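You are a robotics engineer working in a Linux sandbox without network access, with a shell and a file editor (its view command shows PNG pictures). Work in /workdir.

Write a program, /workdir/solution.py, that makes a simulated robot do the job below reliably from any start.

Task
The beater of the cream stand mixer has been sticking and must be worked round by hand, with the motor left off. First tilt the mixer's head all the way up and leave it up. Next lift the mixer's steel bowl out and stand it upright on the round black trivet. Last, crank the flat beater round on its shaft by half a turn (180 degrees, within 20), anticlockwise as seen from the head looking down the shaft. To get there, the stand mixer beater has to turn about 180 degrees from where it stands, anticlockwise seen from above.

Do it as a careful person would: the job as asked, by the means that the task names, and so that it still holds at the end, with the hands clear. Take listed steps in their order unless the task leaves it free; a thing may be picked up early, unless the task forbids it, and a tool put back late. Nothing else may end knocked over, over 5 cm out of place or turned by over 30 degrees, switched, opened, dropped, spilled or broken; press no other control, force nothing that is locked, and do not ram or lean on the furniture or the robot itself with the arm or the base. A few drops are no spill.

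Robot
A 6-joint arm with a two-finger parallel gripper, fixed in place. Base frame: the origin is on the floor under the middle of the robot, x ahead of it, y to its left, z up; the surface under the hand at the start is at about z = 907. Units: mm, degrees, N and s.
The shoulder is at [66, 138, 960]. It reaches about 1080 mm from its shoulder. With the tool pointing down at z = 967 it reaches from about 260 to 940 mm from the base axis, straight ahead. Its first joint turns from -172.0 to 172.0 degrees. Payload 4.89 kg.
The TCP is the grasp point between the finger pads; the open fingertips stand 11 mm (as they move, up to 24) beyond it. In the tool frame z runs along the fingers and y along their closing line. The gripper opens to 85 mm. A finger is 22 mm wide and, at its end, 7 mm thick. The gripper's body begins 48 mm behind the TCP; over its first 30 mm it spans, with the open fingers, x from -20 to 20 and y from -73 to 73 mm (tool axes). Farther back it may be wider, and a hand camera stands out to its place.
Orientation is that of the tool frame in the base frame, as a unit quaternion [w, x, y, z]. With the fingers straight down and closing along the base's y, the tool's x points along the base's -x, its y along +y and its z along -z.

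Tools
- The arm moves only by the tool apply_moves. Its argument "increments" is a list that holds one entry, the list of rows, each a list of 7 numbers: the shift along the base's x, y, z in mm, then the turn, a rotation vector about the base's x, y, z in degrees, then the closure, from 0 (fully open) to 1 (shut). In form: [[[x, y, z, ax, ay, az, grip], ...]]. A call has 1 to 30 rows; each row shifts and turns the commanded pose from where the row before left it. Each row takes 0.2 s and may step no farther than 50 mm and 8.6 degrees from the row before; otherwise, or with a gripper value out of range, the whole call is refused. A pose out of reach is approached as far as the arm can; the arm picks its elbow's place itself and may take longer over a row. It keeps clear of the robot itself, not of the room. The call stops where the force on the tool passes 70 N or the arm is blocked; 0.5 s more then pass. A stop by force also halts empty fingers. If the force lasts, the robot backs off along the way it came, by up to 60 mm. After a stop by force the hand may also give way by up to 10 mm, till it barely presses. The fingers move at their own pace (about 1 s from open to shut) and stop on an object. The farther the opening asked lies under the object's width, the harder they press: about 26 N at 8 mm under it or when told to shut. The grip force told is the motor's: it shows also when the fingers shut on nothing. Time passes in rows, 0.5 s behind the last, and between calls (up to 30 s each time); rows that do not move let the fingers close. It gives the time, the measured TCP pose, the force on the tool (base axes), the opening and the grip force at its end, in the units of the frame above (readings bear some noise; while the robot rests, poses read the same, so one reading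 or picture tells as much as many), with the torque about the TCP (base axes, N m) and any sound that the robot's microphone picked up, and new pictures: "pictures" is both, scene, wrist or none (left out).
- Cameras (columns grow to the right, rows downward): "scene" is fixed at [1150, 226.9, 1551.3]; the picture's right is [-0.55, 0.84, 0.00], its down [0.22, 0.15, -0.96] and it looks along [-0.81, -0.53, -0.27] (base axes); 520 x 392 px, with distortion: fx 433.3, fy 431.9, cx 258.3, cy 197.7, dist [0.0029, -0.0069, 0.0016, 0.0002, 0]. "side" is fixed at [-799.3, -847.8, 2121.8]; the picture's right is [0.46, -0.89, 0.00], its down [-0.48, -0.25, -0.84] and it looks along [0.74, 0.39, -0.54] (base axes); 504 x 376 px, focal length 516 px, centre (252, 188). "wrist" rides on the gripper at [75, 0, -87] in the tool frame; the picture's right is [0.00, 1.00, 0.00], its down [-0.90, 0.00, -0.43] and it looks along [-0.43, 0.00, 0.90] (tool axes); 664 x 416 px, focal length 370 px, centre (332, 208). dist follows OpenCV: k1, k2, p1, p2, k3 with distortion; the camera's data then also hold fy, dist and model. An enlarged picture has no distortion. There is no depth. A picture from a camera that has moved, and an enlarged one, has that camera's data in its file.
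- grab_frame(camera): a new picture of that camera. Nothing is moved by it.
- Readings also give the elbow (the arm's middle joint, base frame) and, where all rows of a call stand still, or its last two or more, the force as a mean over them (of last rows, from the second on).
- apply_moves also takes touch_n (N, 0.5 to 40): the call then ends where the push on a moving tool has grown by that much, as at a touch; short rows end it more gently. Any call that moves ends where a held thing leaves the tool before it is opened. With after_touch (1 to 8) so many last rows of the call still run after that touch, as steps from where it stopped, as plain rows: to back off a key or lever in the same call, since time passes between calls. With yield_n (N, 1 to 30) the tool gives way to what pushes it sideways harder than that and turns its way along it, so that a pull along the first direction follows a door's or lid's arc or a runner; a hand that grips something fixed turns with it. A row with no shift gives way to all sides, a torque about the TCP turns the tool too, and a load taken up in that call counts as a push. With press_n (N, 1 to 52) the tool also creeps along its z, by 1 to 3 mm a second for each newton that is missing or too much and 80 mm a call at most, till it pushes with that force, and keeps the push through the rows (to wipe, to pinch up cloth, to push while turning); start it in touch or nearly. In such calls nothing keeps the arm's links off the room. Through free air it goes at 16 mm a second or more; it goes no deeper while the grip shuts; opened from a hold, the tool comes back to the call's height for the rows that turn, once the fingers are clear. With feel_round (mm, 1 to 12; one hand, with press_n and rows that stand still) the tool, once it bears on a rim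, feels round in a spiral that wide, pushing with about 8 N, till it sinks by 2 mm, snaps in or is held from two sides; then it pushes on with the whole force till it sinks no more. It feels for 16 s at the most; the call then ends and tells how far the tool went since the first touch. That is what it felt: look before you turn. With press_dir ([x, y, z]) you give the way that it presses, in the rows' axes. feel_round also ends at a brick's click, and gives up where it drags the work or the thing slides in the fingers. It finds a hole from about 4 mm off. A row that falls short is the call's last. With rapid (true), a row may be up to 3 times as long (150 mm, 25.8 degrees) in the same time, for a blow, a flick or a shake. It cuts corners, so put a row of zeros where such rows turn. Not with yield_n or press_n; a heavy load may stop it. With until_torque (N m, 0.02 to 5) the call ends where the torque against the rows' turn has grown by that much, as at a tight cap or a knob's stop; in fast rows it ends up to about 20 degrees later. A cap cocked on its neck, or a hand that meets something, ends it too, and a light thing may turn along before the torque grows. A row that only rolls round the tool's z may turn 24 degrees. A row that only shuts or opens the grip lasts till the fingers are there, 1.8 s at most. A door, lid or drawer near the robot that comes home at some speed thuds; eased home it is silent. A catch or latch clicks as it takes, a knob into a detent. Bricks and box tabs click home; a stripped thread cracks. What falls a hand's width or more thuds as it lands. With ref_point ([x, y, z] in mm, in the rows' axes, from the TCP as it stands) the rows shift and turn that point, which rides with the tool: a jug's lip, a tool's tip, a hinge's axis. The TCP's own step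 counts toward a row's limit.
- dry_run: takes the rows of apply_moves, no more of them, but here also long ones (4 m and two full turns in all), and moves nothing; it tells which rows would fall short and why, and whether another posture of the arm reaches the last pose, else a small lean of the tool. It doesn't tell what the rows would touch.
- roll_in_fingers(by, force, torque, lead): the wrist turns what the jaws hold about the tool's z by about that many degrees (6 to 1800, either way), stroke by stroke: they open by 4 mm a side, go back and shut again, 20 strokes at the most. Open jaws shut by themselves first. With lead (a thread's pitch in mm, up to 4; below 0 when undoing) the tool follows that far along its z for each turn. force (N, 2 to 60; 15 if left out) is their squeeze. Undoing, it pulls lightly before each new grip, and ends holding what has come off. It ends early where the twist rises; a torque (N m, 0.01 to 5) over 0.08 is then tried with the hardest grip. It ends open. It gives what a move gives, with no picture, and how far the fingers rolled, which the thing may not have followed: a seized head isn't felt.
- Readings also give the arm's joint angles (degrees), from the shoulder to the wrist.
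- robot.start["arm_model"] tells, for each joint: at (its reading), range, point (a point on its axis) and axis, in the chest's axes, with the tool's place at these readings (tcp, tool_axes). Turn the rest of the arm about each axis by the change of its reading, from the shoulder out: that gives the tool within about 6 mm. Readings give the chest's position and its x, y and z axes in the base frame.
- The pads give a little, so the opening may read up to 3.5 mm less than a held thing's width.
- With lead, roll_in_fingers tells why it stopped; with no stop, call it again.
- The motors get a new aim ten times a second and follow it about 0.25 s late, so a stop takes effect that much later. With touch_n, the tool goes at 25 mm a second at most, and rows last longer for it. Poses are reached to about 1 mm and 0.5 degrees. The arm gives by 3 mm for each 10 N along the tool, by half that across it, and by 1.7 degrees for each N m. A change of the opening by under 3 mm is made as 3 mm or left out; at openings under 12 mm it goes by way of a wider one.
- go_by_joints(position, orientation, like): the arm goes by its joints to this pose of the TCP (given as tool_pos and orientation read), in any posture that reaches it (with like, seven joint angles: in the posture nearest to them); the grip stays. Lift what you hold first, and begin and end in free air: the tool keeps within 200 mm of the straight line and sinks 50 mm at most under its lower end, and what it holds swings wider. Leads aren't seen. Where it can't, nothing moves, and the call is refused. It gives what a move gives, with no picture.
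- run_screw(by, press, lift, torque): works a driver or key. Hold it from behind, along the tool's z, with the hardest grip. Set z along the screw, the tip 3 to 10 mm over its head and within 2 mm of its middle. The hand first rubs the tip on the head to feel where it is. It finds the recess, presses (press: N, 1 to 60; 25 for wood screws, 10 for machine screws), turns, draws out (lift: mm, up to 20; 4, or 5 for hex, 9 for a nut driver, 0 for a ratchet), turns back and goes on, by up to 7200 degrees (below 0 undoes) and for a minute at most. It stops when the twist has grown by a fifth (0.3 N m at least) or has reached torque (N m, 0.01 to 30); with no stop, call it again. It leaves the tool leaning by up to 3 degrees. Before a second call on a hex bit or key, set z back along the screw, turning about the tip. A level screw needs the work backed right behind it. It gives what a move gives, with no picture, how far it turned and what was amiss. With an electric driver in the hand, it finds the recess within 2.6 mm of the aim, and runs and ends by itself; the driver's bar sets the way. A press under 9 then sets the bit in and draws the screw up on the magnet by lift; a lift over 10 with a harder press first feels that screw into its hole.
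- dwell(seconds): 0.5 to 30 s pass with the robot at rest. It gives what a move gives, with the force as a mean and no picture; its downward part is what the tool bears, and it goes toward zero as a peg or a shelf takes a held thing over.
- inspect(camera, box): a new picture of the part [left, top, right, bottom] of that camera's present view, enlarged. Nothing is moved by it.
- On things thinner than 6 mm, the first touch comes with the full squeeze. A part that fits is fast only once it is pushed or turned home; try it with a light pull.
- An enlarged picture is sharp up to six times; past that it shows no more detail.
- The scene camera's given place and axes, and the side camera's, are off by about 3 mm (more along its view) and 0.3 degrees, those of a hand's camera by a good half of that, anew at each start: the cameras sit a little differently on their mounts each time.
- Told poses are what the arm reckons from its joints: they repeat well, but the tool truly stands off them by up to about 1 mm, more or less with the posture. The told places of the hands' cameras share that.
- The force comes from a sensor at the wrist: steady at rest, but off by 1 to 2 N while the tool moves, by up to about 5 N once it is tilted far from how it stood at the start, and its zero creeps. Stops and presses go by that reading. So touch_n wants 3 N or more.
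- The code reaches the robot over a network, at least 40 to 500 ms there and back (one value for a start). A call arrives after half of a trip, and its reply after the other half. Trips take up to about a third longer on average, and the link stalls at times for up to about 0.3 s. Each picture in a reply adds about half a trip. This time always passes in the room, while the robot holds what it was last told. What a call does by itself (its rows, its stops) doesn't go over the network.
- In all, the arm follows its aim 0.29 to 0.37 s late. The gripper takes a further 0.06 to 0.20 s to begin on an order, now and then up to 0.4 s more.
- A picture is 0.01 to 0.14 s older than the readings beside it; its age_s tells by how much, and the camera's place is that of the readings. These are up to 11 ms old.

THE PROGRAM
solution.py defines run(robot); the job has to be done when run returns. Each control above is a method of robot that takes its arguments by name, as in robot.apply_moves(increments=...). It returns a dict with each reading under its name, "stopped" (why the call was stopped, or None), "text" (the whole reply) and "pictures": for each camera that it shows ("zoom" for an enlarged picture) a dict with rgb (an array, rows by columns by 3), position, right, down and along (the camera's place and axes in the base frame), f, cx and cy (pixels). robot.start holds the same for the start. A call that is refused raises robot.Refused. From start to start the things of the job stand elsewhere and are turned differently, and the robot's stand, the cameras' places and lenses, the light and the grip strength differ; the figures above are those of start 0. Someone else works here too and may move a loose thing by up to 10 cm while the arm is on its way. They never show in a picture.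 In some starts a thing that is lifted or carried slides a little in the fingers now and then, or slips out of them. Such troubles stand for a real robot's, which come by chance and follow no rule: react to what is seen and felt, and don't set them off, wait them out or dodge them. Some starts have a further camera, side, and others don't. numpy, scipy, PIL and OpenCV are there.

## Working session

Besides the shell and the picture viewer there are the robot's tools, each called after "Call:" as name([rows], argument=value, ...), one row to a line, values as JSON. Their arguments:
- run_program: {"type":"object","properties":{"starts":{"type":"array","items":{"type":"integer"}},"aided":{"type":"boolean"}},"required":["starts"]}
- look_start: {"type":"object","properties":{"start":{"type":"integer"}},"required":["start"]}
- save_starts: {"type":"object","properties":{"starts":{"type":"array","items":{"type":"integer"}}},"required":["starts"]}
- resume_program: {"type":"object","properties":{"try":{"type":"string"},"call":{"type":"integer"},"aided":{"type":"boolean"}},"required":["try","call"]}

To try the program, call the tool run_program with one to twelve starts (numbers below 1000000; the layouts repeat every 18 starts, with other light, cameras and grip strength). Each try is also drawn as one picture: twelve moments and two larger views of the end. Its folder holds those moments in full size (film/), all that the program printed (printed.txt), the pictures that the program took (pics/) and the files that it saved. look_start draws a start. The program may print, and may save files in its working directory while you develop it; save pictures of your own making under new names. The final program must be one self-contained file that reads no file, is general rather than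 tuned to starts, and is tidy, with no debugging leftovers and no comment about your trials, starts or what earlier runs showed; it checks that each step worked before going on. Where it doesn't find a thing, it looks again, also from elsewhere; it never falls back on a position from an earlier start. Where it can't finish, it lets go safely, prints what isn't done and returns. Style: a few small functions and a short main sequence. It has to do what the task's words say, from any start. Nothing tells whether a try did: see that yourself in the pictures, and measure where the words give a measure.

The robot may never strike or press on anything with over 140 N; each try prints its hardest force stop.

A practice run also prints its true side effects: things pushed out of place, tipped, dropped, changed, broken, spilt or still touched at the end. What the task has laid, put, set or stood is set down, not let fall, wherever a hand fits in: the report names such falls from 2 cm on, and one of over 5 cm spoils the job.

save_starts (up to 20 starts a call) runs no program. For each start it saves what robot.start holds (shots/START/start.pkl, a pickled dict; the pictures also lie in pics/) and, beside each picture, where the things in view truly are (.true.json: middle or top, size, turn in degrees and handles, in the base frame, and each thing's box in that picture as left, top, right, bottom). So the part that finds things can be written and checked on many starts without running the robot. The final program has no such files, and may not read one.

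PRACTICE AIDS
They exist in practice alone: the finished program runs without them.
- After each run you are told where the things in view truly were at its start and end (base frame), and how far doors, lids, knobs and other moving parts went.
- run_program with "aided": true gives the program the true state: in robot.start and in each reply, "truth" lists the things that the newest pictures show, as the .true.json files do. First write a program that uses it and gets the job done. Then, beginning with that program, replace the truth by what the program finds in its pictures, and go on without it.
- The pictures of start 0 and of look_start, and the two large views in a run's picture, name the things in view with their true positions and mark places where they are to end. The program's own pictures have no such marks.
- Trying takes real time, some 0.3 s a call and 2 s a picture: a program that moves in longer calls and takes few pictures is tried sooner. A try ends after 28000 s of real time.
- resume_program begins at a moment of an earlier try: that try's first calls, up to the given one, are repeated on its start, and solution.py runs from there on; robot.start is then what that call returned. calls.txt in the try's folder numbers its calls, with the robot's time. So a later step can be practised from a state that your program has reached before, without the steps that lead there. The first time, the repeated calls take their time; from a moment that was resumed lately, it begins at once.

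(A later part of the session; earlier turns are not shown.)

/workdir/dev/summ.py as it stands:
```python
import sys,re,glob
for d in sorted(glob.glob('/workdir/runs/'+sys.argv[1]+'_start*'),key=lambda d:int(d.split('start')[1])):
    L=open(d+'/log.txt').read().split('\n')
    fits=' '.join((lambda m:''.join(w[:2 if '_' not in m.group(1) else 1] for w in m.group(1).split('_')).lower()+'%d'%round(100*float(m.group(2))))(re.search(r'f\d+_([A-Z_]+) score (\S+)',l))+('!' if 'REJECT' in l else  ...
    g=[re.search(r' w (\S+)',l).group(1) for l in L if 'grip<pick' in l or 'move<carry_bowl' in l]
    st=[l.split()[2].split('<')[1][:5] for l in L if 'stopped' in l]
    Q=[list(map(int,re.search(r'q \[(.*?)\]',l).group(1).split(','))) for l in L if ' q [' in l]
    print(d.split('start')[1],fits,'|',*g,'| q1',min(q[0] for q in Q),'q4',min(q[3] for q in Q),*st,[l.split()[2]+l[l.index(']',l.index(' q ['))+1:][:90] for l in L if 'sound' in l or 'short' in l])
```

Call:
run_program(starts=[300,301,304,305], aided=true)

```text
start 300: the program ran to its end; ended at 108 s after 48 calls; force stops 0; side effects: none; picture: runs/025_start300/film.png
truly, at the start (base frame, mm): stand mixer head middle [675.0, -408.0, 1202.0], turned to -0.0 degrees (shut 0.0, open 50.0); mixer bowl middle [609.0, -358.0, 1032.0], turned -140.0 degrees; trivet top [308.0, -371.0, 934.0], turned -132.0 degrees; stand mixer beater middle [623.0, -346.0, 1044.0], turned to 0.0 degrees (shut 0.0, open 180.0)
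truly, at the end (base frame, mm): stand mixer head middle [730.0, -473.0, 1278.0], turned to 50.0 degrees (shut 0.0, open 50.0); mixer bowl middle [307.0, -383.0, 1009.0], turned -125.0 degrees; trivet top [308.0, -371.0, 934.0], turned -132.0 degrees; stand mixer beater middle [618.0, -341.0, 1238.0], turned to 0.0 degrees (shut 0.0, open 180.0); trivet middle [308.0, -371.0, 925.0], turned -132.0 degrees
truly, parts that move: stand mixer head turns from 0 (shut) to 50 (open) degrees: -0 at the start, -0 to 50 on the way, 50 at the end; stand mixer beater turns from 0 (shut) to 180 (open) degrees: 0 at the start, 0 to 0 on the way, 0 at the end; stand mixer speed dial turns from 0 (shut) to 120 (open) degrees: 0 at the start, 0 to 0 on the way, 0 at the end; wall unit top drawer slides from 0 (shut) to 420 (open) mm: 0 at the start, 0 to 0 on the way, 0 at the end
drop at 0.56
Done: the head is up, the bowl is on the trivet and the beater has made half a turn.

start 301: the program ran to its end; ended at 135 s after 65 calls; force stops 0; side effects: none; picture: runs/025_start301/film.png
truly, at the start (base frame, mm): stand mixer head middle [737.0, -293.0, 1189.0], turned to -0.0 degrees (shut 0.0, open 50.0); mixer bowl middle [666.0, -251.0, 1019.0], turned -134.0 degrees; trivet top [367.0, -322.0, 921.0], turned 156.0 degrees; stand mixer beater middle [678.0, -238.0, 1030.0], turned to 0.0 degrees (shut 0.0, open 180.0)
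truly, at the end (base frame, mm): stand mixer head middle [799.0, -352.0, 1265.0], turned to 50.0 degrees (shut 0.0, open 50.0); mixer bowl middle [357.0, -332.0, 996.0], turned -92.0 degrees; trivet top [361.0, -321.0, 921.0], turned 155.0 degrees; stand mixer beater middle [673.0, -233.0, 1225.0], turned to 0.0 degrees (shut 0.0, open 180.0); trivet middle [361.0, -321.0, 912.0], turned 155.0 degrees
truly, parts that move: stand mixer head turns from 0 (shut) to 50 (open) degrees: -0 at the start, -0 to 50 on the way, 50 at the end; stand mixer beater turns from 0 (shut) to 180 (open) degrees: 0 at the start, 0 to 0 on the way, 0 at the end; stand mixer speed dial turns from 0 (shut) to 120 (open) degrees: 0 at the start, 0 to 0 on the way, 0 at the end; wall unit top drawer slides from 0 (shut) to 420 (open) mm: 0 at the start, 0 to 0 on the way, 0 at the end
drop at 0.48
Done: the head is up, the bowl is on the trivet and the beater has made half a turn.

start 304: the program ran to its end; ended at 85 s after 48 calls; force stops 0; side effects: none; picture: runs/025_start304/film.png
truly, at the start (base frame, mm): stand mixer head middle [759.0, -384.0, 1199.0], turned to -0.0 degrees (shut 0.0, open 50.0); mixer bowl middle [689.0, -340.0, 1029.0], turned -135.0 degrees; trivet top [531.0, -509.0, 931.0], turned 127.0 degrees; stand mixer beater middle [702.0, -327.0, 1040.0], turned to 0.0 degrees (shut 0.0, open 180.0)
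truly, at the end (base frame, mm): stand mixer head middle [820.0, -444.0, 1275.0], turned to 50.0 degrees (shut 0.0, open 50.0); mixer bowl middle [514.0, -514.0, 1006.0], turned -153.0 degrees; trivet top [531.0, -509.0, 931.0], turned 127.0 degrees; stand mixer beater middle [697.0, -322.0, 1235.0], turned to 0.0 degrees (shut 0.0, open 180.0); trivet middle [531.0, -509.0, 922.0], turned 127.0 degrees; stand mixer speed dial middle [804.0, -530.0, 1219.0], turned to 0.0 degrees (shut 0.0, open 120.0)
truly, parts that move: stand mixer head turns from 0 (shut) to 50 (open) degrees: -0 at the start, -0 to 50 on the way, 50 at the end; stand mixer beater turns from 0 (shut) to 180 (open) degrees: 0 at the start, 0 to 0 on the way, 0 at the end; stand mixer speed dial turns from 0 (shut) to 120 (open) degrees: 0 at the start, 0 to 0 on the way, 0 at the end; wall unit top drawer slides from 0 (shut) to 420 (open) mm: 0 at the start, 0 to 0 on the way, 0 at the end
drop at 0.75
Done: the head is up, the bowl is on the trivet and the beater has made half a turn.

start 305: the program ran to its end; ended at 103 s after 52 calls; force stops 0; side effects: none; picture: runs/025_start305/film.png
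truly, at the start (base frame, mm): stand mixer head middle [756.0, -321.0, 1197.0], turned to -0.0 degrees (shut 0.0, open 50.0); mixer bowl middle [684.0, -280.0, 1027.0], turned -132.0 degrees; trivet top [390.0, -392.0, 929.0], turned 36.0 degrees; stand mixer beater middle [696.0, -267.0, 1038.0], turned to 0.0 degrees (shut 0.0, open 180.0)
truly, at the end (base frame, mm): stand mixer head middle [820.0, -378.0, 1273.0], turned to 50.0 degrees (shut 0.0, open 50.0); mixer bowl middle [391.0, -405.0, 1004.0], turned -88.0 degrees; trivet top [390.0, -392.0, 929.0], turned 36.0 degrees; stand mixer beater middle [691.0, -262.0, 1233.0], turned to 0.0 degrees (shut 0.0, open 180.0); trivet middle [390.0, -392.0, 920.0], turned 36.0 degrees
truly, parts that move: stand mixer head turns from 0 (shut) to 50 (open) degrees: -0 at the start, -0 to 50 on the way, 50 at the end; stand mixer beater turns from 0 (shut) to 180 (open) degrees: 0 at the start, 0 to 0 on the way, 0 at the end; stand mixer speed dial turns from 0 (shut) to 120 (open) degrees: 0 at the start, 0 to 0 on the way, 0 at the end; wall unit top drawer slides from 0 (shut) to 420 (open) mm: 0 at the start, 0 to 0 on the way, 0 at the end
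drop at 0.60
Done: the head is up, the bowl is on the trivet and the beater has made half a turn.
```

```bash
cd /workdir; python3 dev/summ.py 025
```

```text
300 he84 he91 ha87 be97 tr104 ri85 ri93 tf84 ri92 tf87 | 6.5 6.8 14.3 14.3 0.0 6.8 3.1 | q1 -86 q4 35 _move _move []
301 he85 he88 ha84 be89 tr92 ri79 ri48! ri83 tf75 ri87 tf73 ri88 tf75 | 7.2 6.8 14.8 14.4 2.9 3.6 3.2 6.0 5.2 | q1 -86 q4 37 _move _move _move _move []
304 he87 he92 ha86 be87 tr86 ri77 ri83 tf75 ri87 tf80 | 6.8 6.8 14.4 14.4 0.0 6.4 6.8 | q1 -82 q4 13 _move _move []
305 he85 he91 ha87 be94 tr96 ri80 ri45! ri61 tf76 ri89 tf72 | 7.1 7.1 14.0 13.6 0.0 6.9 7.6 | q1 -85 q4 17 _move _move []
```

```bash
cd /workdir && cat dev/sol.py
```

```text
"""Tilt the stand mixer's head up, stand its bowl on the trivet, crank the beater by half a turn.

Things are found by fitting their known outlines to the edges in the cameras' pictures.
Lengths are in mm and angles in degrees. The mixer's frame lies on the beater's shaft, level with
the hinge, with x towards the handle and z up. The head's frame is the same, tilted with the head.
"""
import cv2
import numpy as np
from numpy.linalg import norm
from scipy.spatial.transform import Rotation

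UP = np.array([0.0, 0.0, 1.0])
ROBOT_AXIS = np.array([60.0, 0.0, 0.0])
ROUGH_COUNTER = 907
CAMERA_IN_TOOL, CAMERA_TILT = np.array([75.0, 0.0, -87.0]), 25.5

HINGE, HINGE_HEIGHT, HEAD_TRAVEL = (-205, 0, 0), 231, 50
TRIVET_TOP, BOWL_HEIGHT = -214, 150


class Unfinished(Exception):
    """A step can't be completed."""


# Geometry

def unit(vector):
    return np.asarray(vector, float) / norm(vector)


def towards_robot(point):
    return unit((ROBOT_AXIS - point) * (1, 1, 0))


def rotation(axis, angle):
    return Rotation.from_rotvec(unit(axis) * angle, degrees=True).as_matrix()


def heading(vector):
    return np.degrees(np.arctan2(vector[1], vector[0]))


def fold(angle):
    """The angle from -90 to 90 at which the flat beater looks the same."""
    return (angle + 90) % 180 - 90


class Frame:
    """A place and an orientation, given by its z axis and the side on which its x axis lies."""

    def __init__(self, origin, z, x):
        self.origin, self.z = np.asarray(origin, float), unit(z)
        self.y = unit(np.cross(z, x))
        self.x = np.cross(self.y, self.z)
        self.axes = np.column_stack([self.x, self.y, self.z])

    def at(self, x, y, z):
        return self.origin + self.axes @ (x, y, z)

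    def moved(self, shift):
        return Frame(self.origin + shift, self.z, self.x)

    def turned(self, axis, angle, about=None):
        about = self.origin if about is None else about
        turn = rotation(axis, angle)
        return Frame(about + turn @ (self.origin - about), turn @ self.z, turn @ self.x)


def tilted(frame, mixer, angle):
    """The frame carried along with the head as it tilts up by that angle."""
    return frame.turned(mixer.y, -angle, mixer.at(*HINGE))


# Shapes

def outline(corners, radius=0.0, shade=0, step=6.0):
    """Edge samples of a line or rod: point, tangent, sideways offset, sign of the change in light."""
    samples, corners = [], np.array(corners, float)
    for a, b in zip(corners[:-1], corners[1:]):
        count = max(1, round(norm(b - a) / step))
        for point in a + np.outer(np.arange(count) + 0.5, b - a) / count:
            for side in (1, -1) if radius else (1,):
                samples.append([*point, *unit(b - a), side * radius, side * shade])
    return np.array(samples, np.float32)


def arc(radius, half_angle=180):
    angles = np.radians(np.arange(-half_angle, half_angle + 1, 5))
    return [(radius * np.cos(a), radius * np.sin(a), 0) for a in angles]


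def vent(x):
    slot = outline([(x, -38, 113.5), (x, 38, 113.5)], 1.7, 1, step=25)
    ends = [outline([(x + 2 * s, 40.5 * s, 113.5), (x - 2 * s, 40.5 * s, 113.5)], 0, -1) for s in (1, -1)]
    return np.vstack([slot, *ends])


def wing(side):
    corners = [(4, -62), (38.7, -66), (48.9, -72), (53.7, -84), (50.4, -133), (45, -143.3), (4, -176.5)]
    return outline([(0, side * y, z) for y, z in corners], 4.8)


HANDLE = outline([(x, y, 56) for x, y in [(69, -34), (88, -34), (93, -32), (95, -27),
                                          (95, 27), (93, 32), (88, 34), (69, 34)]], 5, 1, step=5)
HEAD = np.vstack([HANDLE] + [vent(-205.5 + 14.3 * k) for k in range(6)])
BEATER = np.vstack([wing(1), wing(-1), outline([(0, 0, -72), (0, 0, -164)], 4.2)])
RIM = outline(arc(97.7))
TRIVET = outline(arc(90), 0, -1)
TRIVET_FRONT = outline(arc(90, 60), 0, -1)


# Vision

def gradients(picture, blur):
    """Brightness gradients, scaled so that any clear edge has about unit strength."""
    light = cv2.GaussianBlur(np.log(picture["rgb"].mean(axis=2, dtype=np.float32) + 12), (0, 0), blur)
    slope = np.dstack([cv2.Sobel(light, -1, 1, 0), cv2.Sobel(light, -1, 0, 1)]) * blur / 8
    energy = cv2.GaussianBlur((slope ** 2).sum(axis=2), (0, 0), 1.5 * blur)
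    return slope / np.sqrt(1.6 * energy + 0.02 ** 2)[..., None]


def camera_axes(picture):
    return np.array([picture["right"], picture["down"], picture["along"]])


def sample(picture, image, x, y, depth):
    """The image's values at points given in the camera's axes."""
    scale = picture["f"] / np.maximum(depth, 1)
    u, v = picture["cx"] - 0.5 + x * scale, picture["cy"] - 0.5 + y * scale
    return cv2.remap(image, u.astype(np.float32), v.astype(np.float32), cv2.INTER_LINEAR)


def turns(poses):
    return Rotation.from_rotvec(poses[..., 3:], degrees=True).as_matrix()


def match(picture, slope, shape, frame, poses):
    """How well the shape's edges agree with the picture's, for each pose (shift, turn) in the frame."""
    camera = camera_axes(picture)
    turn = np.float32(camera @ frame.axes @ turns(poses))
    shift = np.float32((frame.origin + poses[:, :3] @ frame.axes.T - picture["position"]) @ camera.T)
    x, y, z = (turn @ shape[:, :3].T + shift[..., None]).transpose(1, 0, 2)
    tx, ty, tz = (turn @ shape[:, 3:6].T).transpose(1, 0, 2)
    nx, ny = ty - tz * y / z, tz * x / z - tx
    length = np.hypot(nx, ny) + 1e-6
    nx, ny, offset, sign = nx / length, ny / length, shape[:, 6], shape[:, 7]
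    seen = sample(picture, slope, x + nx * offset, y + ny * offset, z)
    across = seen[..., 0] * nx + seen[..., 1] * ny
    agreement = across * np.where(sign == 0, across, sign * np.abs(across))
    return (agreement * np.minimum(length, 1)).mean(axis=1)


def fit(pictures, shape, near, least, shift, yaw=0, tilt=0, tries=30000):
    """The shape's frame within shift (x, y, z), yaw and tilt of near; None if it scores under least.

    Random poses are tried, then the best are varied less and less on ever sharper pictures.
    """
    random, span = np.random.default_rng(0), np.array([*shift, tilt, tilt, yaw], float)
    poses = random.uniform(-span, span, (tries, 6))
    for stage in range(11):
        slopes = [gradients(picture, max(1, 3 * 0.85 ** stage)) for picture in pictures]
        scores = np.concatenate([
            np.mean([match(*view, shape, near, batch) for view in zip(pictures, slopes)], axis=0)
            for batch in np.array_split(poses, len(poses) // 2000)])
        best = poses[np.argsort(-scores)[:100 + int(tries / 100 * 0.7 ** stage)]]
        spread = 5 * 0.72 ** stage * np.array([1, 1, 1, 0.5, 0.5, 0.5])
        poses = np.clip(random.normal(np.repeat(best, 25, axis=0), spread), -span, span)
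    axes = near.axes @ turns(best[0])
    return Frame(near.at(*best[0, :3]), axes[:, 2], axes[:, 0]) if scores.max() >= least else None


def likely_mixers(picture):
    """The three places within reach that look most like a cream head on a dark column."""
    colour = np.log(cv2.GaussianBlur(np.float32(picture["rgb"]), (0, 0), 2) + 10)
    cream = colour[..., :2].mean(axis=2) - colour[..., 2] + 0.12 * colour.mean(axis=2)
    cream = np.clip(cream - np.median(cream), -0.2, 0.35)
    places = np.array([(x, y, ROUGH_COUNTER + HINGE_HEIGHT) for x in range(-300, 1100, 15)
                       for y in range(-1100, 1100, 15) if 450 < np.hypot(x, y) < 1100], float)
    axes = Rotation.from_euler("z", heading((ROBOT_AXIS - places).T)[:, None], degrees=True).as_matrix()
    head = [(x, y, z) for x in range(-130, 121, 50) for y in (-35, 35) for z in (20, 85)]
    column = [(x, y, z) for x in (-130, -90) for y in (-20, 20) for z in (-60, -100, -140)]
    around = [(x, y, z) for x in (-130, -30, 70) for y, z in ((0, 200), (-140, 110), (140, 110))]
    head, column, around = (
        sample(picture, cream, *(camera_axes(picture) @ (axes @ np.transpose(part)
                                 + (places - picture["position"])[..., None])).transpose(1, 0, 2))
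        for part in (head, column, around + [(240, 0, 60), (-240, 0, 60)]))
    scores = head.mean(axis=1) - head.std(axis=1) - (column.mean(axis=1) + around.mean(axis=1)) / 2
    for _ in range(3):
        best = places[scores.argmax()]
        scores[norm(places - best, axis=1) < 200] = -np.inf
        yield best


# The arm

class Arm:
    def __init__(self, robot):
        self.robot, self.reading, self.closure = robot, robot.start, 0.0
        self.carrying = False

    @property
    def pose(self):
        w, x, y, z = self.reading["orientation"]
        axes = Rotation.from_quat([x, y, z, w]).as_matrix()
        return Frame(self.reading["tool_pos"], axes[:, 2], axes[:, 0])

    def holds(self, thinnest, thickest):
        return thinnest < self.reading["gripper_width"] < thickest

    def move(self, *poses, step=40, **guards):
        """Pass through the poses in straight lines, and tell whether the last one was reached."""
        rows, last = [], self.pose
        for pose in poses:
            shift = pose.origin - last.origin
            swing = Rotation.from_matrix(pose.axes @ last.axes.T).as_rotvec(degrees=True)
            count = int(max(norm(shift) / step, norm(swing) / 7)) + 1
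            rows += [[*(shift / count).tolist(), *(swing / count).tolist(), self.closure]] * count
            last = pose
        for k in range(0, len(rows), 30):
            self.reading = self.robot.apply_moves(increments=[rows[k:k + 30]], **guards)
            if self.reading["stopped"]:
                return False
        return norm(self.pose.origin - last.origin) < 8

    def go(self, *poses):
        if not self.move(*poses):
            raise Unfinished("the arm fell short of a pose: " + str(self.reading["stopped"] or "out of reach"))

    def grip(self, opening):
        self.closure = 1 - opening / 85
        self.reading = self.robot.apply_moves(increments=[[[0, 0, 0, 0, 0, 0, self.closure]]])

    def back_off(self, distance):
        self.move(self.pose.moved(-distance * self.pose.z))

    def picture(self, camera="wrist"):
        return self.robot.grab_frame(camera=camera)["pictures"][camera]

    def look_down(self, target, eye, top):
        """A picture from eye, its top to that side, with the target clear of the open fingers."""
        sight = Frame(eye, target - eye, top)
        tool = sight.turned(sight.y, CAMERA_TILT - 9)
        self.closure = 0.0
        self.move(tool.moved(-tool.axes @ CAMERA_IN_TOOL))
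        if self.reading["stopped"]:
            raise Unfinished("the arm was stopped: " + self.reading["stopped"])
        return self.picture()


# Step 1: the head

def find_mixer(arm):
    """Look where the room's camera suggests, then all round the robot; then look from straight ahead."""
    level = ROUGH_COUNTER + HINGE_HEIGHT
    if arm.pose.origin[2] < level + 280:
        arm.go(Frame(arm.pose.origin * (0.85, 0.85, 0) + (level + 300) * UP, arm.pose.z, arm.pose.x))
    sweep = [rotation(UP, bearing) @ (750, 0, level) for bearing in (0, -25, -50, -75, -35, 0, 25, 50, 75)]
    for place in [*likely_mixers(arm.picture("scene")), *sweep]:
        guess = Frame(place + 75 * towards_robot(place), UP, towards_robot(place))
        picture = arm.look_down(guess.at(0, 0, 60), guess.at(255, 0, 350), guess.x)
        mixer = fit([picture], HEAD, guess, 0.4, (150, 150, 25), yaw=45, tries=300000)
        if mixer:
            picture = arm.look_down(mixer.at(0, 0, 60), mixer.at(265, 0, 330), mixer.x)
            mixer = fit([picture], HEAD, mixer, 0.5, (110, 110, 10), yaw=20, tries=100000)
        if mixer:
            return mixer
    raise Unfinished("the mixer was not found")


def swing_head(arm, mixer):
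    """Take the handle, if it is still where it was seen, and lead it up to the hinge's stop."""
    grasp = Frame(mixer.at(102, 0, 56), -mixer.x, mixer.y)
    above = grasp.turned(mixer.y, -30).moved(115 * mixer.x + 135 * UP)
    arm.go(above)
    if not fit([arm.picture()], HANDLE, mixer, 0.4, (7, 7, 7)):
        return False
    arm.closure = 0.5
    arm.go(grasp.moved(90 * mixer.x), grasp.moved(30 * mixer.x))
    arm.move(grasp, step=15, touch_n=8)
    arm.grip(0)
    held = arm.holds(6, 15)
    if held:
        arm.grip(17)
        arm.move(*[tilted(grasp, mixer, angle) for angle in range(3, HEAD_TRAVEL - 3, 3)])
        arm.move(*[tilted(grasp, mixer, HEAD_TRAVEL + angle) for angle in range(-4, 6)], touch_n=8)
    arm.grip(47)
    arm.back_off(75)
    if not held:
        arm.go(above)
    return held


def raise_head(arm):
    """Returns the mixer's frame, and the beater's as it stands under the raised head."""
    for _ in range(4):
        mixer = find_mixer(arm)
        if swing_head(arm, mixer):
            head = tilted(mixer, mixer, HEAD_TRAVEL)
            for height in (-10, -60):
                arm.go(Frame(head.at(185, 0, height), -head.x, head.y))
                beater = fit([arm.picture()], BEATER, head, 0.45, (10, 10, 10), yaw=90)
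                if beater:
                    return mixer, beater
            arm.go(Frame(mixer.at(200, 0, 300), -head.x, head.y))
    raise Unfinished("the head would not stay up")


# Step 2: the bowl

def near_side(point, swing):
    """Towards the robot; close to it, swung round so that the arm keeps clear of the robot's body."""
    distance = norm((ROBOT_AXIS - point)[:2])
    return rotation(UP, np.interp(distance, (400, 620), (swing, 0))) @ towards_robot(point)


def views(arm, mixer, spot):
    """Pictures of a spot, each taken when it is wanted: from the front, from the left, from the right."""
    front = spot + 250 * near_side(spot, -35) + (mixer.origin[2] + 230 - spot[2]) * UP
    for eye in (front, mixer.at(240, 20, 230), mixer.at(130, 480, 150)):
        yield arm.look_down(spot, eye, towards_robot(spot))


def find_trivet(arm, mixer):
    for x, y in ((130, 290), (200, 0), (130, -290)):
        guess = Frame(mixer.at(x, y, TRIVET_TOP), UP, mixer.x)
        for picture in views(arm, mixer, guess.origin):
            trivet = fit([picture], TRIVET, guess, 0.5, (300, 300, 0), tries=60000)
            if trivet:
                return trivet
    raise Unfinished("the trivet was not found")


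def recheck_trivet(arm, mixer, trivet):
    """The trivet may have been moved; under the bowl only the edge that faces the camera shows."""
    for picture in views(arm, mixer, trivet.origin):
        facing = Frame(trivet.origin, UP, picture["position"] - trivet.origin)
        seen = fit([picture], TRIVET_FRONT, facing, 0.55, (120, 120, 0))
        if seen:
            return seen
    return trivet


def find_bowl(arm, mixer, near):
    """The frame of the rim. It takes all three views to find a bowl that has tipped far over."""
    guess = Frame([*near[:2], mixer.origin[2] + TRIVET_TOP + BOWL_HEIGHT], UP, mixer.x)
    pictures = views(arm, mixer, guess.origin)
    front = next(pictures)
    bowl = (fit([front], RIM, guess, 0.6, (150, 150, 35), tilt=20, tries=200000)
            or fit([front, *pictures], RIM, guess, 0.39, (170, 170, 50), tilt=50, tries=1000000))
    if not bowl:
        raise Unfinished("the bowl was not found")
    return bowl


def rim_grasp(bowl, bearing, lean):
    """A pinch on the rim, with the hand leaning along it so that it fits under the beater."""
    rim = Frame(bowl.origin, bowl.z, rotation(UP, bearing) @ near_side(bowl.origin, 80))
    return Frame(rim.at(98, 0, -16), -rim.z, -rim.y).turned(rim.x, -lean).turned(rim.y, 4)


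def way_out(grasp):
    clear = grasp.moved(-65 * grasp.z)
    return clear, clear.moved(60 * UP - 45 * grasp.y)


def pick_bowl(arm, grasp, lift):
    arm.closure = 1 - 32 / 85
    if arm.move(*reversed(way_out(grasp))):
        arm.move(grasp, step=15, touch_n=6)
    if norm(arm.pose.origin - grasp.origin) < 10:
        arm.grip(0)
        if arm.holds(1, 12):
            arm.move(grasp.moved(8 * UP), grasp.moved(lift * UP - 10 * grasp.y), step=5)
            arm.carrying = arm.holds(1, 12)


def release_bowl(arm):
    """Lower a carried bowl until it stands; then open and draw the fingers out."""
    if arm.carrying:
        arm.move(arm.pose.moved(-80 * UP), step=5, touch_n=9)
        arm.carrying = False
    arm.grip(32)
    arm.move(*way_out(arm.pose))


def carry_bowl(arm, bowl, trivet, bearing):
    """Take the bowl, low over the counter, to the trivet. Returns the place where it was left."""
    right = np.cross(UP, towards_robot(bowl.origin))
    lean = 46 - max(0, np.degrees(np.arcsin(bowl.z @ right)))
    grasp = rim_grasp(bowl, bearing, lean)
    pick_bowl(arm, grasp, lift=18 + 40 * norm(bowl.z[:2]))
    place = bowl.origin
    if arm.carrying:
        arm.move(rim_grasp(trivet.moved((BOWL_HEIGHT + 25) * UP), bearing, lean), step=20)
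        arm.carrying = arm.holds(1, 12)
        place = arm.pose.at(*grasp.axes.T @ (bowl.origin - grasp.origin))
    release_bowl(arm)
    return place


def move_bowl(arm, mixer):
    """The bowl is taken up again, also at another point, until it is seen to stand on the trivet."""
    arm.go(Frame(mixer.at(150, 60, 300), -UP, mixer.x).turned(mixer.y, 20))
    trivet = find_trivet(arm, mixer)
    bowl = find_bowl(arm, mixer, mixer.origin)
    for bearing in (15, 15, -10, 15, -10, 15):
        bowl = find_bowl(arm, mixer, carry_bowl(arm, bowl, trivet, bearing))
        trivet = recheck_trivet(arm, mixer, trivet)
        error = bowl.origin - trivet.at(0, 0, BOWL_HEIGHT)
        if norm(error[:2]) < 20 and abs(error[2]) < 9 and norm(bowl.z[:2]) < 0.07:
            return
    raise Unfinished("the bowl does not stand on the trivet")


# Step 3: the beater

def flip_wrist(arm, mixer):
    """Put the wrist above the hand, so that the fingers can point up along the shaft."""
    joints = [heading(-towards_robot(mixer.origin)) - 15, 0, 0, 110, 20, -100, 0]
    front = Frame(mixer.at(155, 0, 130), -mixer.x, UP)
    x, y, z, w = Rotation.from_matrix(front.axes).as_quat().tolist()
    arm.closure = 0.0
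    arm.go(Frame(mixer.at(265, 100, 180), -UP, mixer.x))
    arm.reading = arm.robot.go_by_joints(position=front.origin.tolist(), orientation=[w, x, y, z],
                                         like=[float(joint) for joint in joints])
    arm.go(front)
    return front


def on_shaft(head, depth, roll, lean):
    """The hand on the shaft's line. It leans so that the wrist stays above the counter and the bowl."""
    return Frame(head.at(0, 0, -depth), head.z, head.x).turned(head.z, roll).turned(head.y, -lean)


def blade_angle(head, beater):
    return heading(head.axes.T @ beater.x)


def sight_beater(arm, head, expected, leeway):
    """The head's frame, set on the shaft as seen, and the blade's angle nearest to the expected one.

    The camera looks from both sides, so that the errors of its mount cancel.
    """
    rolls = (-90, 0, 90) if arm.pose.x @ head.y < 0 else (90, 0, -90)
    views = {}
    for roll in rolls:
        arm.go(on_shaft(head, 240, roll, 22))
        views[roll] = fit([arm.picture()], BEATER, head, 0.2, [leeway] * 3, yaw=90)
    angles = [fold(blade_angle(head, view) - expected) for view in views.values() if view]
    if len(angles) < 2:
        raise Unfinished("the beater was not found under the raised head")
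    if views[-90] and views[90]:
        head = Frame((views[-90].origin + views[90].origin) / 2, head.z, head.x)
    return head, expected + np.median(angles)


def stroke(arm, head, angle, turn):
    """Pinch the blade's tip, which stands at that angle, and roll it round the shaft."""
    roll = fold(angle + 90 + turn / 2) - turn / 2
    arm.go(on_shaft(head, 240, roll / 2, 22), on_shaft(head, 240, roll, 22))
    if arm.move(on_shaft(head, 200, roll, 12), on_shaft(head, 160, roll, 3), step=15, touch_n=8):
        arm.grip(0)
        if arm.holds(4, 14):
            arm.move(*[on_shaft(head, 160, roll + turn * k / 15, 3) for k in range(1, 16)])
            roll += turn
        arm.grip(85)
    arm.go(on_shaft(head, 200, roll, 12), on_shaft(head, 240, roll, 22))


def crank_beater(arm, mixer, beater):
    head = tilted(mixer, mixer, HEAD_TRAVEL)
    expected = blade_angle(head, beater)
    goal = expected + 180
    front = flip_wrist(arm, mixer)
    for leeway in (12, 4, 4, 4, 4, 4):
        head, angle = sight_beater(arm, head, expected, leeway)
        if abs(goal - angle) < 8:
            arm.go(on_shaft(head, 240, 0, 22), front)
            return
        turn = np.clip(goal - angle, -95, 95)
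        stroke(arm, head, angle, turn)
        expected = angle + turn / 2
    raise Unfinished(f"the beater stands {goal - angle:.0f} degrees from half a turn")


def let_go(arm):
    if arm.carrying:
        release_bowl(arm)
    elif arm.holds(0, 40):
        arm.grip(45)
        arm.back_off(60)


def run(robot):
    arm = Arm(robot)
    left = ["tilt the head up", "stand the bowl on the trivet", "crank the beater"]
    try:
        mixer, beater = raise_head(arm)
        left.pop(0)
        move_bowl(arm, mixer)
        left.pop(0)
        crank_beater(arm, mixer, beater)
        print("Done: the head is up, the bowl is on the trivet and the beater has made half a turn.")
    except (Unfinished, robot.Refused) as trouble:
        let_go(arm)
        print(f"Not done: {', '.join(left)} ({trouble}).")
```

```bash
cd /workdir && cat dev/dbg.py dev/hook.py dev/summ.py; ls; ls runs 2>/dev/null | tail
```

```text
# ---- development only
import pickle as _pk, sys as _sys
_S = dict(n=0, best=0, log=None, arm=None, truth={})
_names = lambda shape: [k for k in ("HANDLE","HEAD","BEATER","RIM","TRIVET","TRIVET_FRONT") if globals().get(k) is shape][0]
_match, _fit, _run, _init = match, fit, run, Arm.__init__
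def _w(*a):
    _S['log'].write(' '.join(str(x) for x in a) + '\n'); _S['log'].flush()
def fit(pictures, shape, near, least, shift, **k):
    r = _fit(pictures, shape, near, -9, shift, **k); _S['n'] += 1; name = f"f{_S['n']:02d}_{_names(shape)}"
    sc = float(np.mean([match(p, gradients(p, 1), shape, r, np.zeros((1, 6)))[0] for p in pictures]))
    _w('   FIT', name, 'score %.2f' % sc, '' if sc >= least else 'REJECT', 'at', r.origin.round(1), 'off', (near.axes.T @ (r.origin - near.origin)).round(1), 'tilt %.0f' % np.degrees(np.arccos(min(1, r.z @ near.z))), 'yaw %.1f' % heading(near.axes.T @ r.x), 'head %.1f' % heading(r.x))
    _pk.dump(dict(pic=pictures[0], pics=pictures, shape=shape, near=(near.origin, near.axes), got=(r.origin, r.axes), shift=shift, k=k, score=sc, truth=dict(_S['truth'])), open(name + '.pkl', 'wb'))
    return r if sc >= least else None
class _Spy:
    def __init__(s, r): s.r = r; s.start = r.start; s.Refused = r.Refused; s.n = 0
    def __getattr__(s, name):
        def call(**k):
            out = getattr(s.r, name)(**k); s.n += 1
            fr = _sys._getframe(1); who = []
            while fr and fr.f_code.co_name != 'run': who.append(fr.f_code.co_name); fr = fr.f_back
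            if 'tool_pos' in out and name != 'grab_frame':
                _w(s.n, '%.0f' % out['time_s'], '<'.join(who[:3]), 'p', np.round(out['tool_pos']).astype(int).tolist(), 'F', out['wrist_force'], 'T', out['ft_torque'], 'w', out['gripper_width'], out['finger_force'], 'q', np.round(out['joint angles']).astype(int).tolist(), (out['stopped'] or '')[:70], ' '.join(l for l in out['text'].split('\n') if 'sound' in l or 'short' in l or 'reach' in l)[:200])
            for t in out.get('truth') or []:
                old = _S['truth'].get(t['name'], {}); _S['truth'][t['name']] = t
                if t['name'] in ('stand mixer head', 'mixer bowl', 'trivet', 'stand mixer beater') and (t != old if t['name'] != 'trivet' else t.get('centre', t.get('top'))[:2] != old.get('centre', old.get('top', [0]))[:2]):
                    _w('      TRUE', t['name'], t.get('centre', t.get('top')), t.get('now', t.get('tilt')), t.get('yaw', ''))
            return out
        return call
def run(robot):
    _S['log'] = open('log.txt', 'w'); _S['n'] = 0; _S['truth'] = {}
    _run(_Spy(robot))

# ---- emulated troubles (development only)
_ft, _mv = find_trivet, Arm.move
def crank_beater(*a): pass
def _case(arm): return int(arm.robot.start['pictures']['wrist']['rgb'].sum()) 
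MODE='drop'
def find_trivet(arm, mixer):
    t = _ft(arm, mixer)
    if MODE=='shift':
        r=np.random.default_rng(_case(arm)); a=r.uniform(-180,180); d=r.uniform(60,100)
        while (mixer.axes.T@(t.origin-mixer.origin)+rotation(UP,a)@(d,0,0))[0]>240 or (mixer.axes.T@(t.origin-mixer.origin)+rotation(UP,a)@(d,0,0))[1]<215: a=r.uniform(-180,180)
        print('shift',round(a),round(d)); t=t.moved(d*rotation(UP,a)@mixer.x)
    return t
def _move(self,*poses,**k):
    if MODE=='drop' and self.carrying and k.get('step')==20 and not getattr(self,'dropped',0):
        self.dropped=1; f=np.random.default_rng(_case(self)).uniform(0.1,0.95); p=self.pose; g=poses[0]; print('drop at %.2f'%f)
        sw=Rotation.from_matrix(g.axes@p.axes.T).as_rotvec(degrees=True)
        _mv(self,p.turned(sw,f*norm(sw)).moved(f*(g.origin-p.origin)),step=20)
        self.grip(14); _mv(self,self.pose.moved(25*UP)); self.grip(0); return False
    return _mv(self,*poses,**k)
Arm.move=_move
import sys,re,glob
for d in sorted(glob.glob('/workdir/runs/'+sys.argv[1]+'_start*'),key=lambda d:int(d.split('start')[1])):
    L=open(d+'/log.txt').read().split('\n')
    fits=' '.join((lambda m:''.join(w[:2 if '_' not in m.group(1) else 1] for w in m.group(1).split('_')).lower()+'%d'%round(100*float(m.group(2))))(re.search(r'f\d+_([A-Z_]+) score (\S+)',l))+('!' if 'REJECT' in l else '') for l in L if 'FIT' in l)
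    g=[re.search(r' w (\S+)',l).group(1) for l in L if 'grip<pick' in l or 'move<carry_bowl' in l]
    st=[l.split()[2].split('<')[1][:5] for l in L if 'stopped' in l]
    Q=[list(map(int,re.search(r'q \[(.*?)\]',l).group(1).split(','))) for l in L if ' q [' in l]
    print(d.split('start')[1],fits,'|',*g,'| q1',min(q[0] for q in Q),'q4',min(q[3] for q in Q),*st,[l.split()[2]+l[l.index(']',l.index(' q ['))+1:][:90] for l in L if 'sound' in l or 'short' in l])
dev
dump.py
m_scene_0.png
m_scene_1.png
m_side_0.png
m_side_1.png
m_wrist_0.png
m_wrist_1.png
pics
runs
shots
solution.py
start0
t.png
024_start300
024_start301
024_start302
024_start303
024_start304
024_start305
025_start300
025_start301
025_start304
025_start305
```

```bash
cd /workdir && cat dev/sol.py dev/dbg.py > solution.py && python3 -c "import ast;ast.parse(open('solution.py').read())" && grep -E "FIT|TRUE (mixer bowl|trivet)" runs/025_start301/log.txt | cut -c1-170 | head -60
```

```text
      TRUE mixer bowl [666.0, -251.0, 1019.0] 0 -134.0
      TRUE trivet [367.0, -322.0, 921.0] None 156.0
   FIT f01_HEAD score 0.85  at [ 677.  -236.6 1134.3] off [ -0.7 -26.2  -3.7] tilt 0 yaw -20.0 head 136.8
   FIT f02_HEAD score 0.88  at [ 676.3 -236.4 1134.7] off [0.7 0.3 0.3] tilt 0 yaw -0.2 head 136.5
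   FIT f03_HANDLE score 0.84  at [ 677.  -238.3 1135.3] off [-1.8  0.9  0.6] tilt 0 yaw 0.0 head 136.5
   FIT f04_BEATER score 0.89  at [ 728.8 -288.5 1293. ] off [0.5 1.7 1.4] tilt 0 yaw -0.7 head 135.5
   FIT f05_TRIVET score 0.92  at [ 365.  -319.2  920.7] off [ 39.  -15.7   0. ] tilt 0 yaw 0.0 head 136.5
   FIT f06_RIM score 0.79  at [ 676.9 -237.1 1092.2] off [-0.9  0.1 21.5] tilt 0 yaw -0.0 head 136.5
      TRUE mixer bowl [663.0, -254.0, 1020.0] 2 -137.0
      TRUE mixer bowl [646.0, -253.0, 1026.0] 6 -139.0
      TRUE mixer bowl [515.0, -296.0, 1021.0] 4 -118.0
      TRUE mixer bowl [514.0, -295.0, 1013.0] 0 -115.0
      TRUE mixer bowl [514.0, -295.0, 1013.0] 0 -116.0
      TRUE mixer bowl [520.0, -294.0, 1013.0] 0 -116.0
      TRUE mixer bowl [506.0, -341.0, 976.0] 38 -138.0
      TRUE trivet [362.0, -322.0, 921.0] None 155.0
      TRUE mixer bowl [504.0, -338.0, 976.0] 38 -138.0
      TRUE mixer bowl [507.0, -342.0, 976.0] 38 -141.0
   FIT f07_RIM score 0.48 REJECT at [ 483.9 -316.1 1070.9] off [ 2.8 59.1  0.3] tilt 21 yaw 1.3 head 137.9
   FIT f08_RIM score 0.83  at [ 485.7 -367.  1045.6] off [-33.5  94.8 -25.1] tilt 38 yaw 0.4 head 136.9
   FIT f09_TRIVET_FRONT score 0.75  at [ 360.4 -318.7  920.7] off [1.7 4.3 0. ] tilt 0 yaw 0.0 head 105.6
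      TRUE mixer bowl [506.0, -339.0, 976.0] 38 -138.0
      TRUE mixer bowl [497.0, -347.0, 1012.0] 32 -139.0
      TRUE trivet [361.0, -321.0, 921.0] None 155.0
      TRUE mixer bowl [365.0, -339.0, 1023.0] 10 -91.0
      TRUE mixer bowl [364.0, -339.0, 1004.0] 10 -90.0
      TRUE mixer bowl [374.0, -353.0, 996.0] 0 -101.0
   FIT f10_RIM score 0.87  at [ 375.3 -333.7 1070.9] off [-20.8   1.6   0.2] tilt 0 yaw -0.0 head 136.5
   FIT f11_TRIVET_FRONT score 0.73  at [ 358.6 -318.3  920.7] off [0.8 1.6 0. ] tilt 0 yaw -0.0 head 104.2
      TRUE mixer bowl [371.0, -355.0, 997.0] 2 -102.0
      TRUE mixer bowl [359.0, -355.0, 1012.0] 2 -102.0
      TRUE mixer bowl [355.0, -337.0, 1014.0] 2 -95.0
      TRUE mixer bowl [356.0, -337.0, 997.0] 3 -95.0
      TRUE mixer bowl [357.0, -332.0, 996.0] 0 -92.0
   FIT f12_RIM score 0.88  at [ 355.7 -313.  1070.7] off [ 5.8 -2.5  0. ] tilt 1 yaw -0.0 head 136.5
   FIT f13_TRIVET_FRONT score 0.75  at [ 357.9 -319.   920.7] off [-0.5  0.8  0. ] tilt 0 yaw 0.0 head 103.9
```

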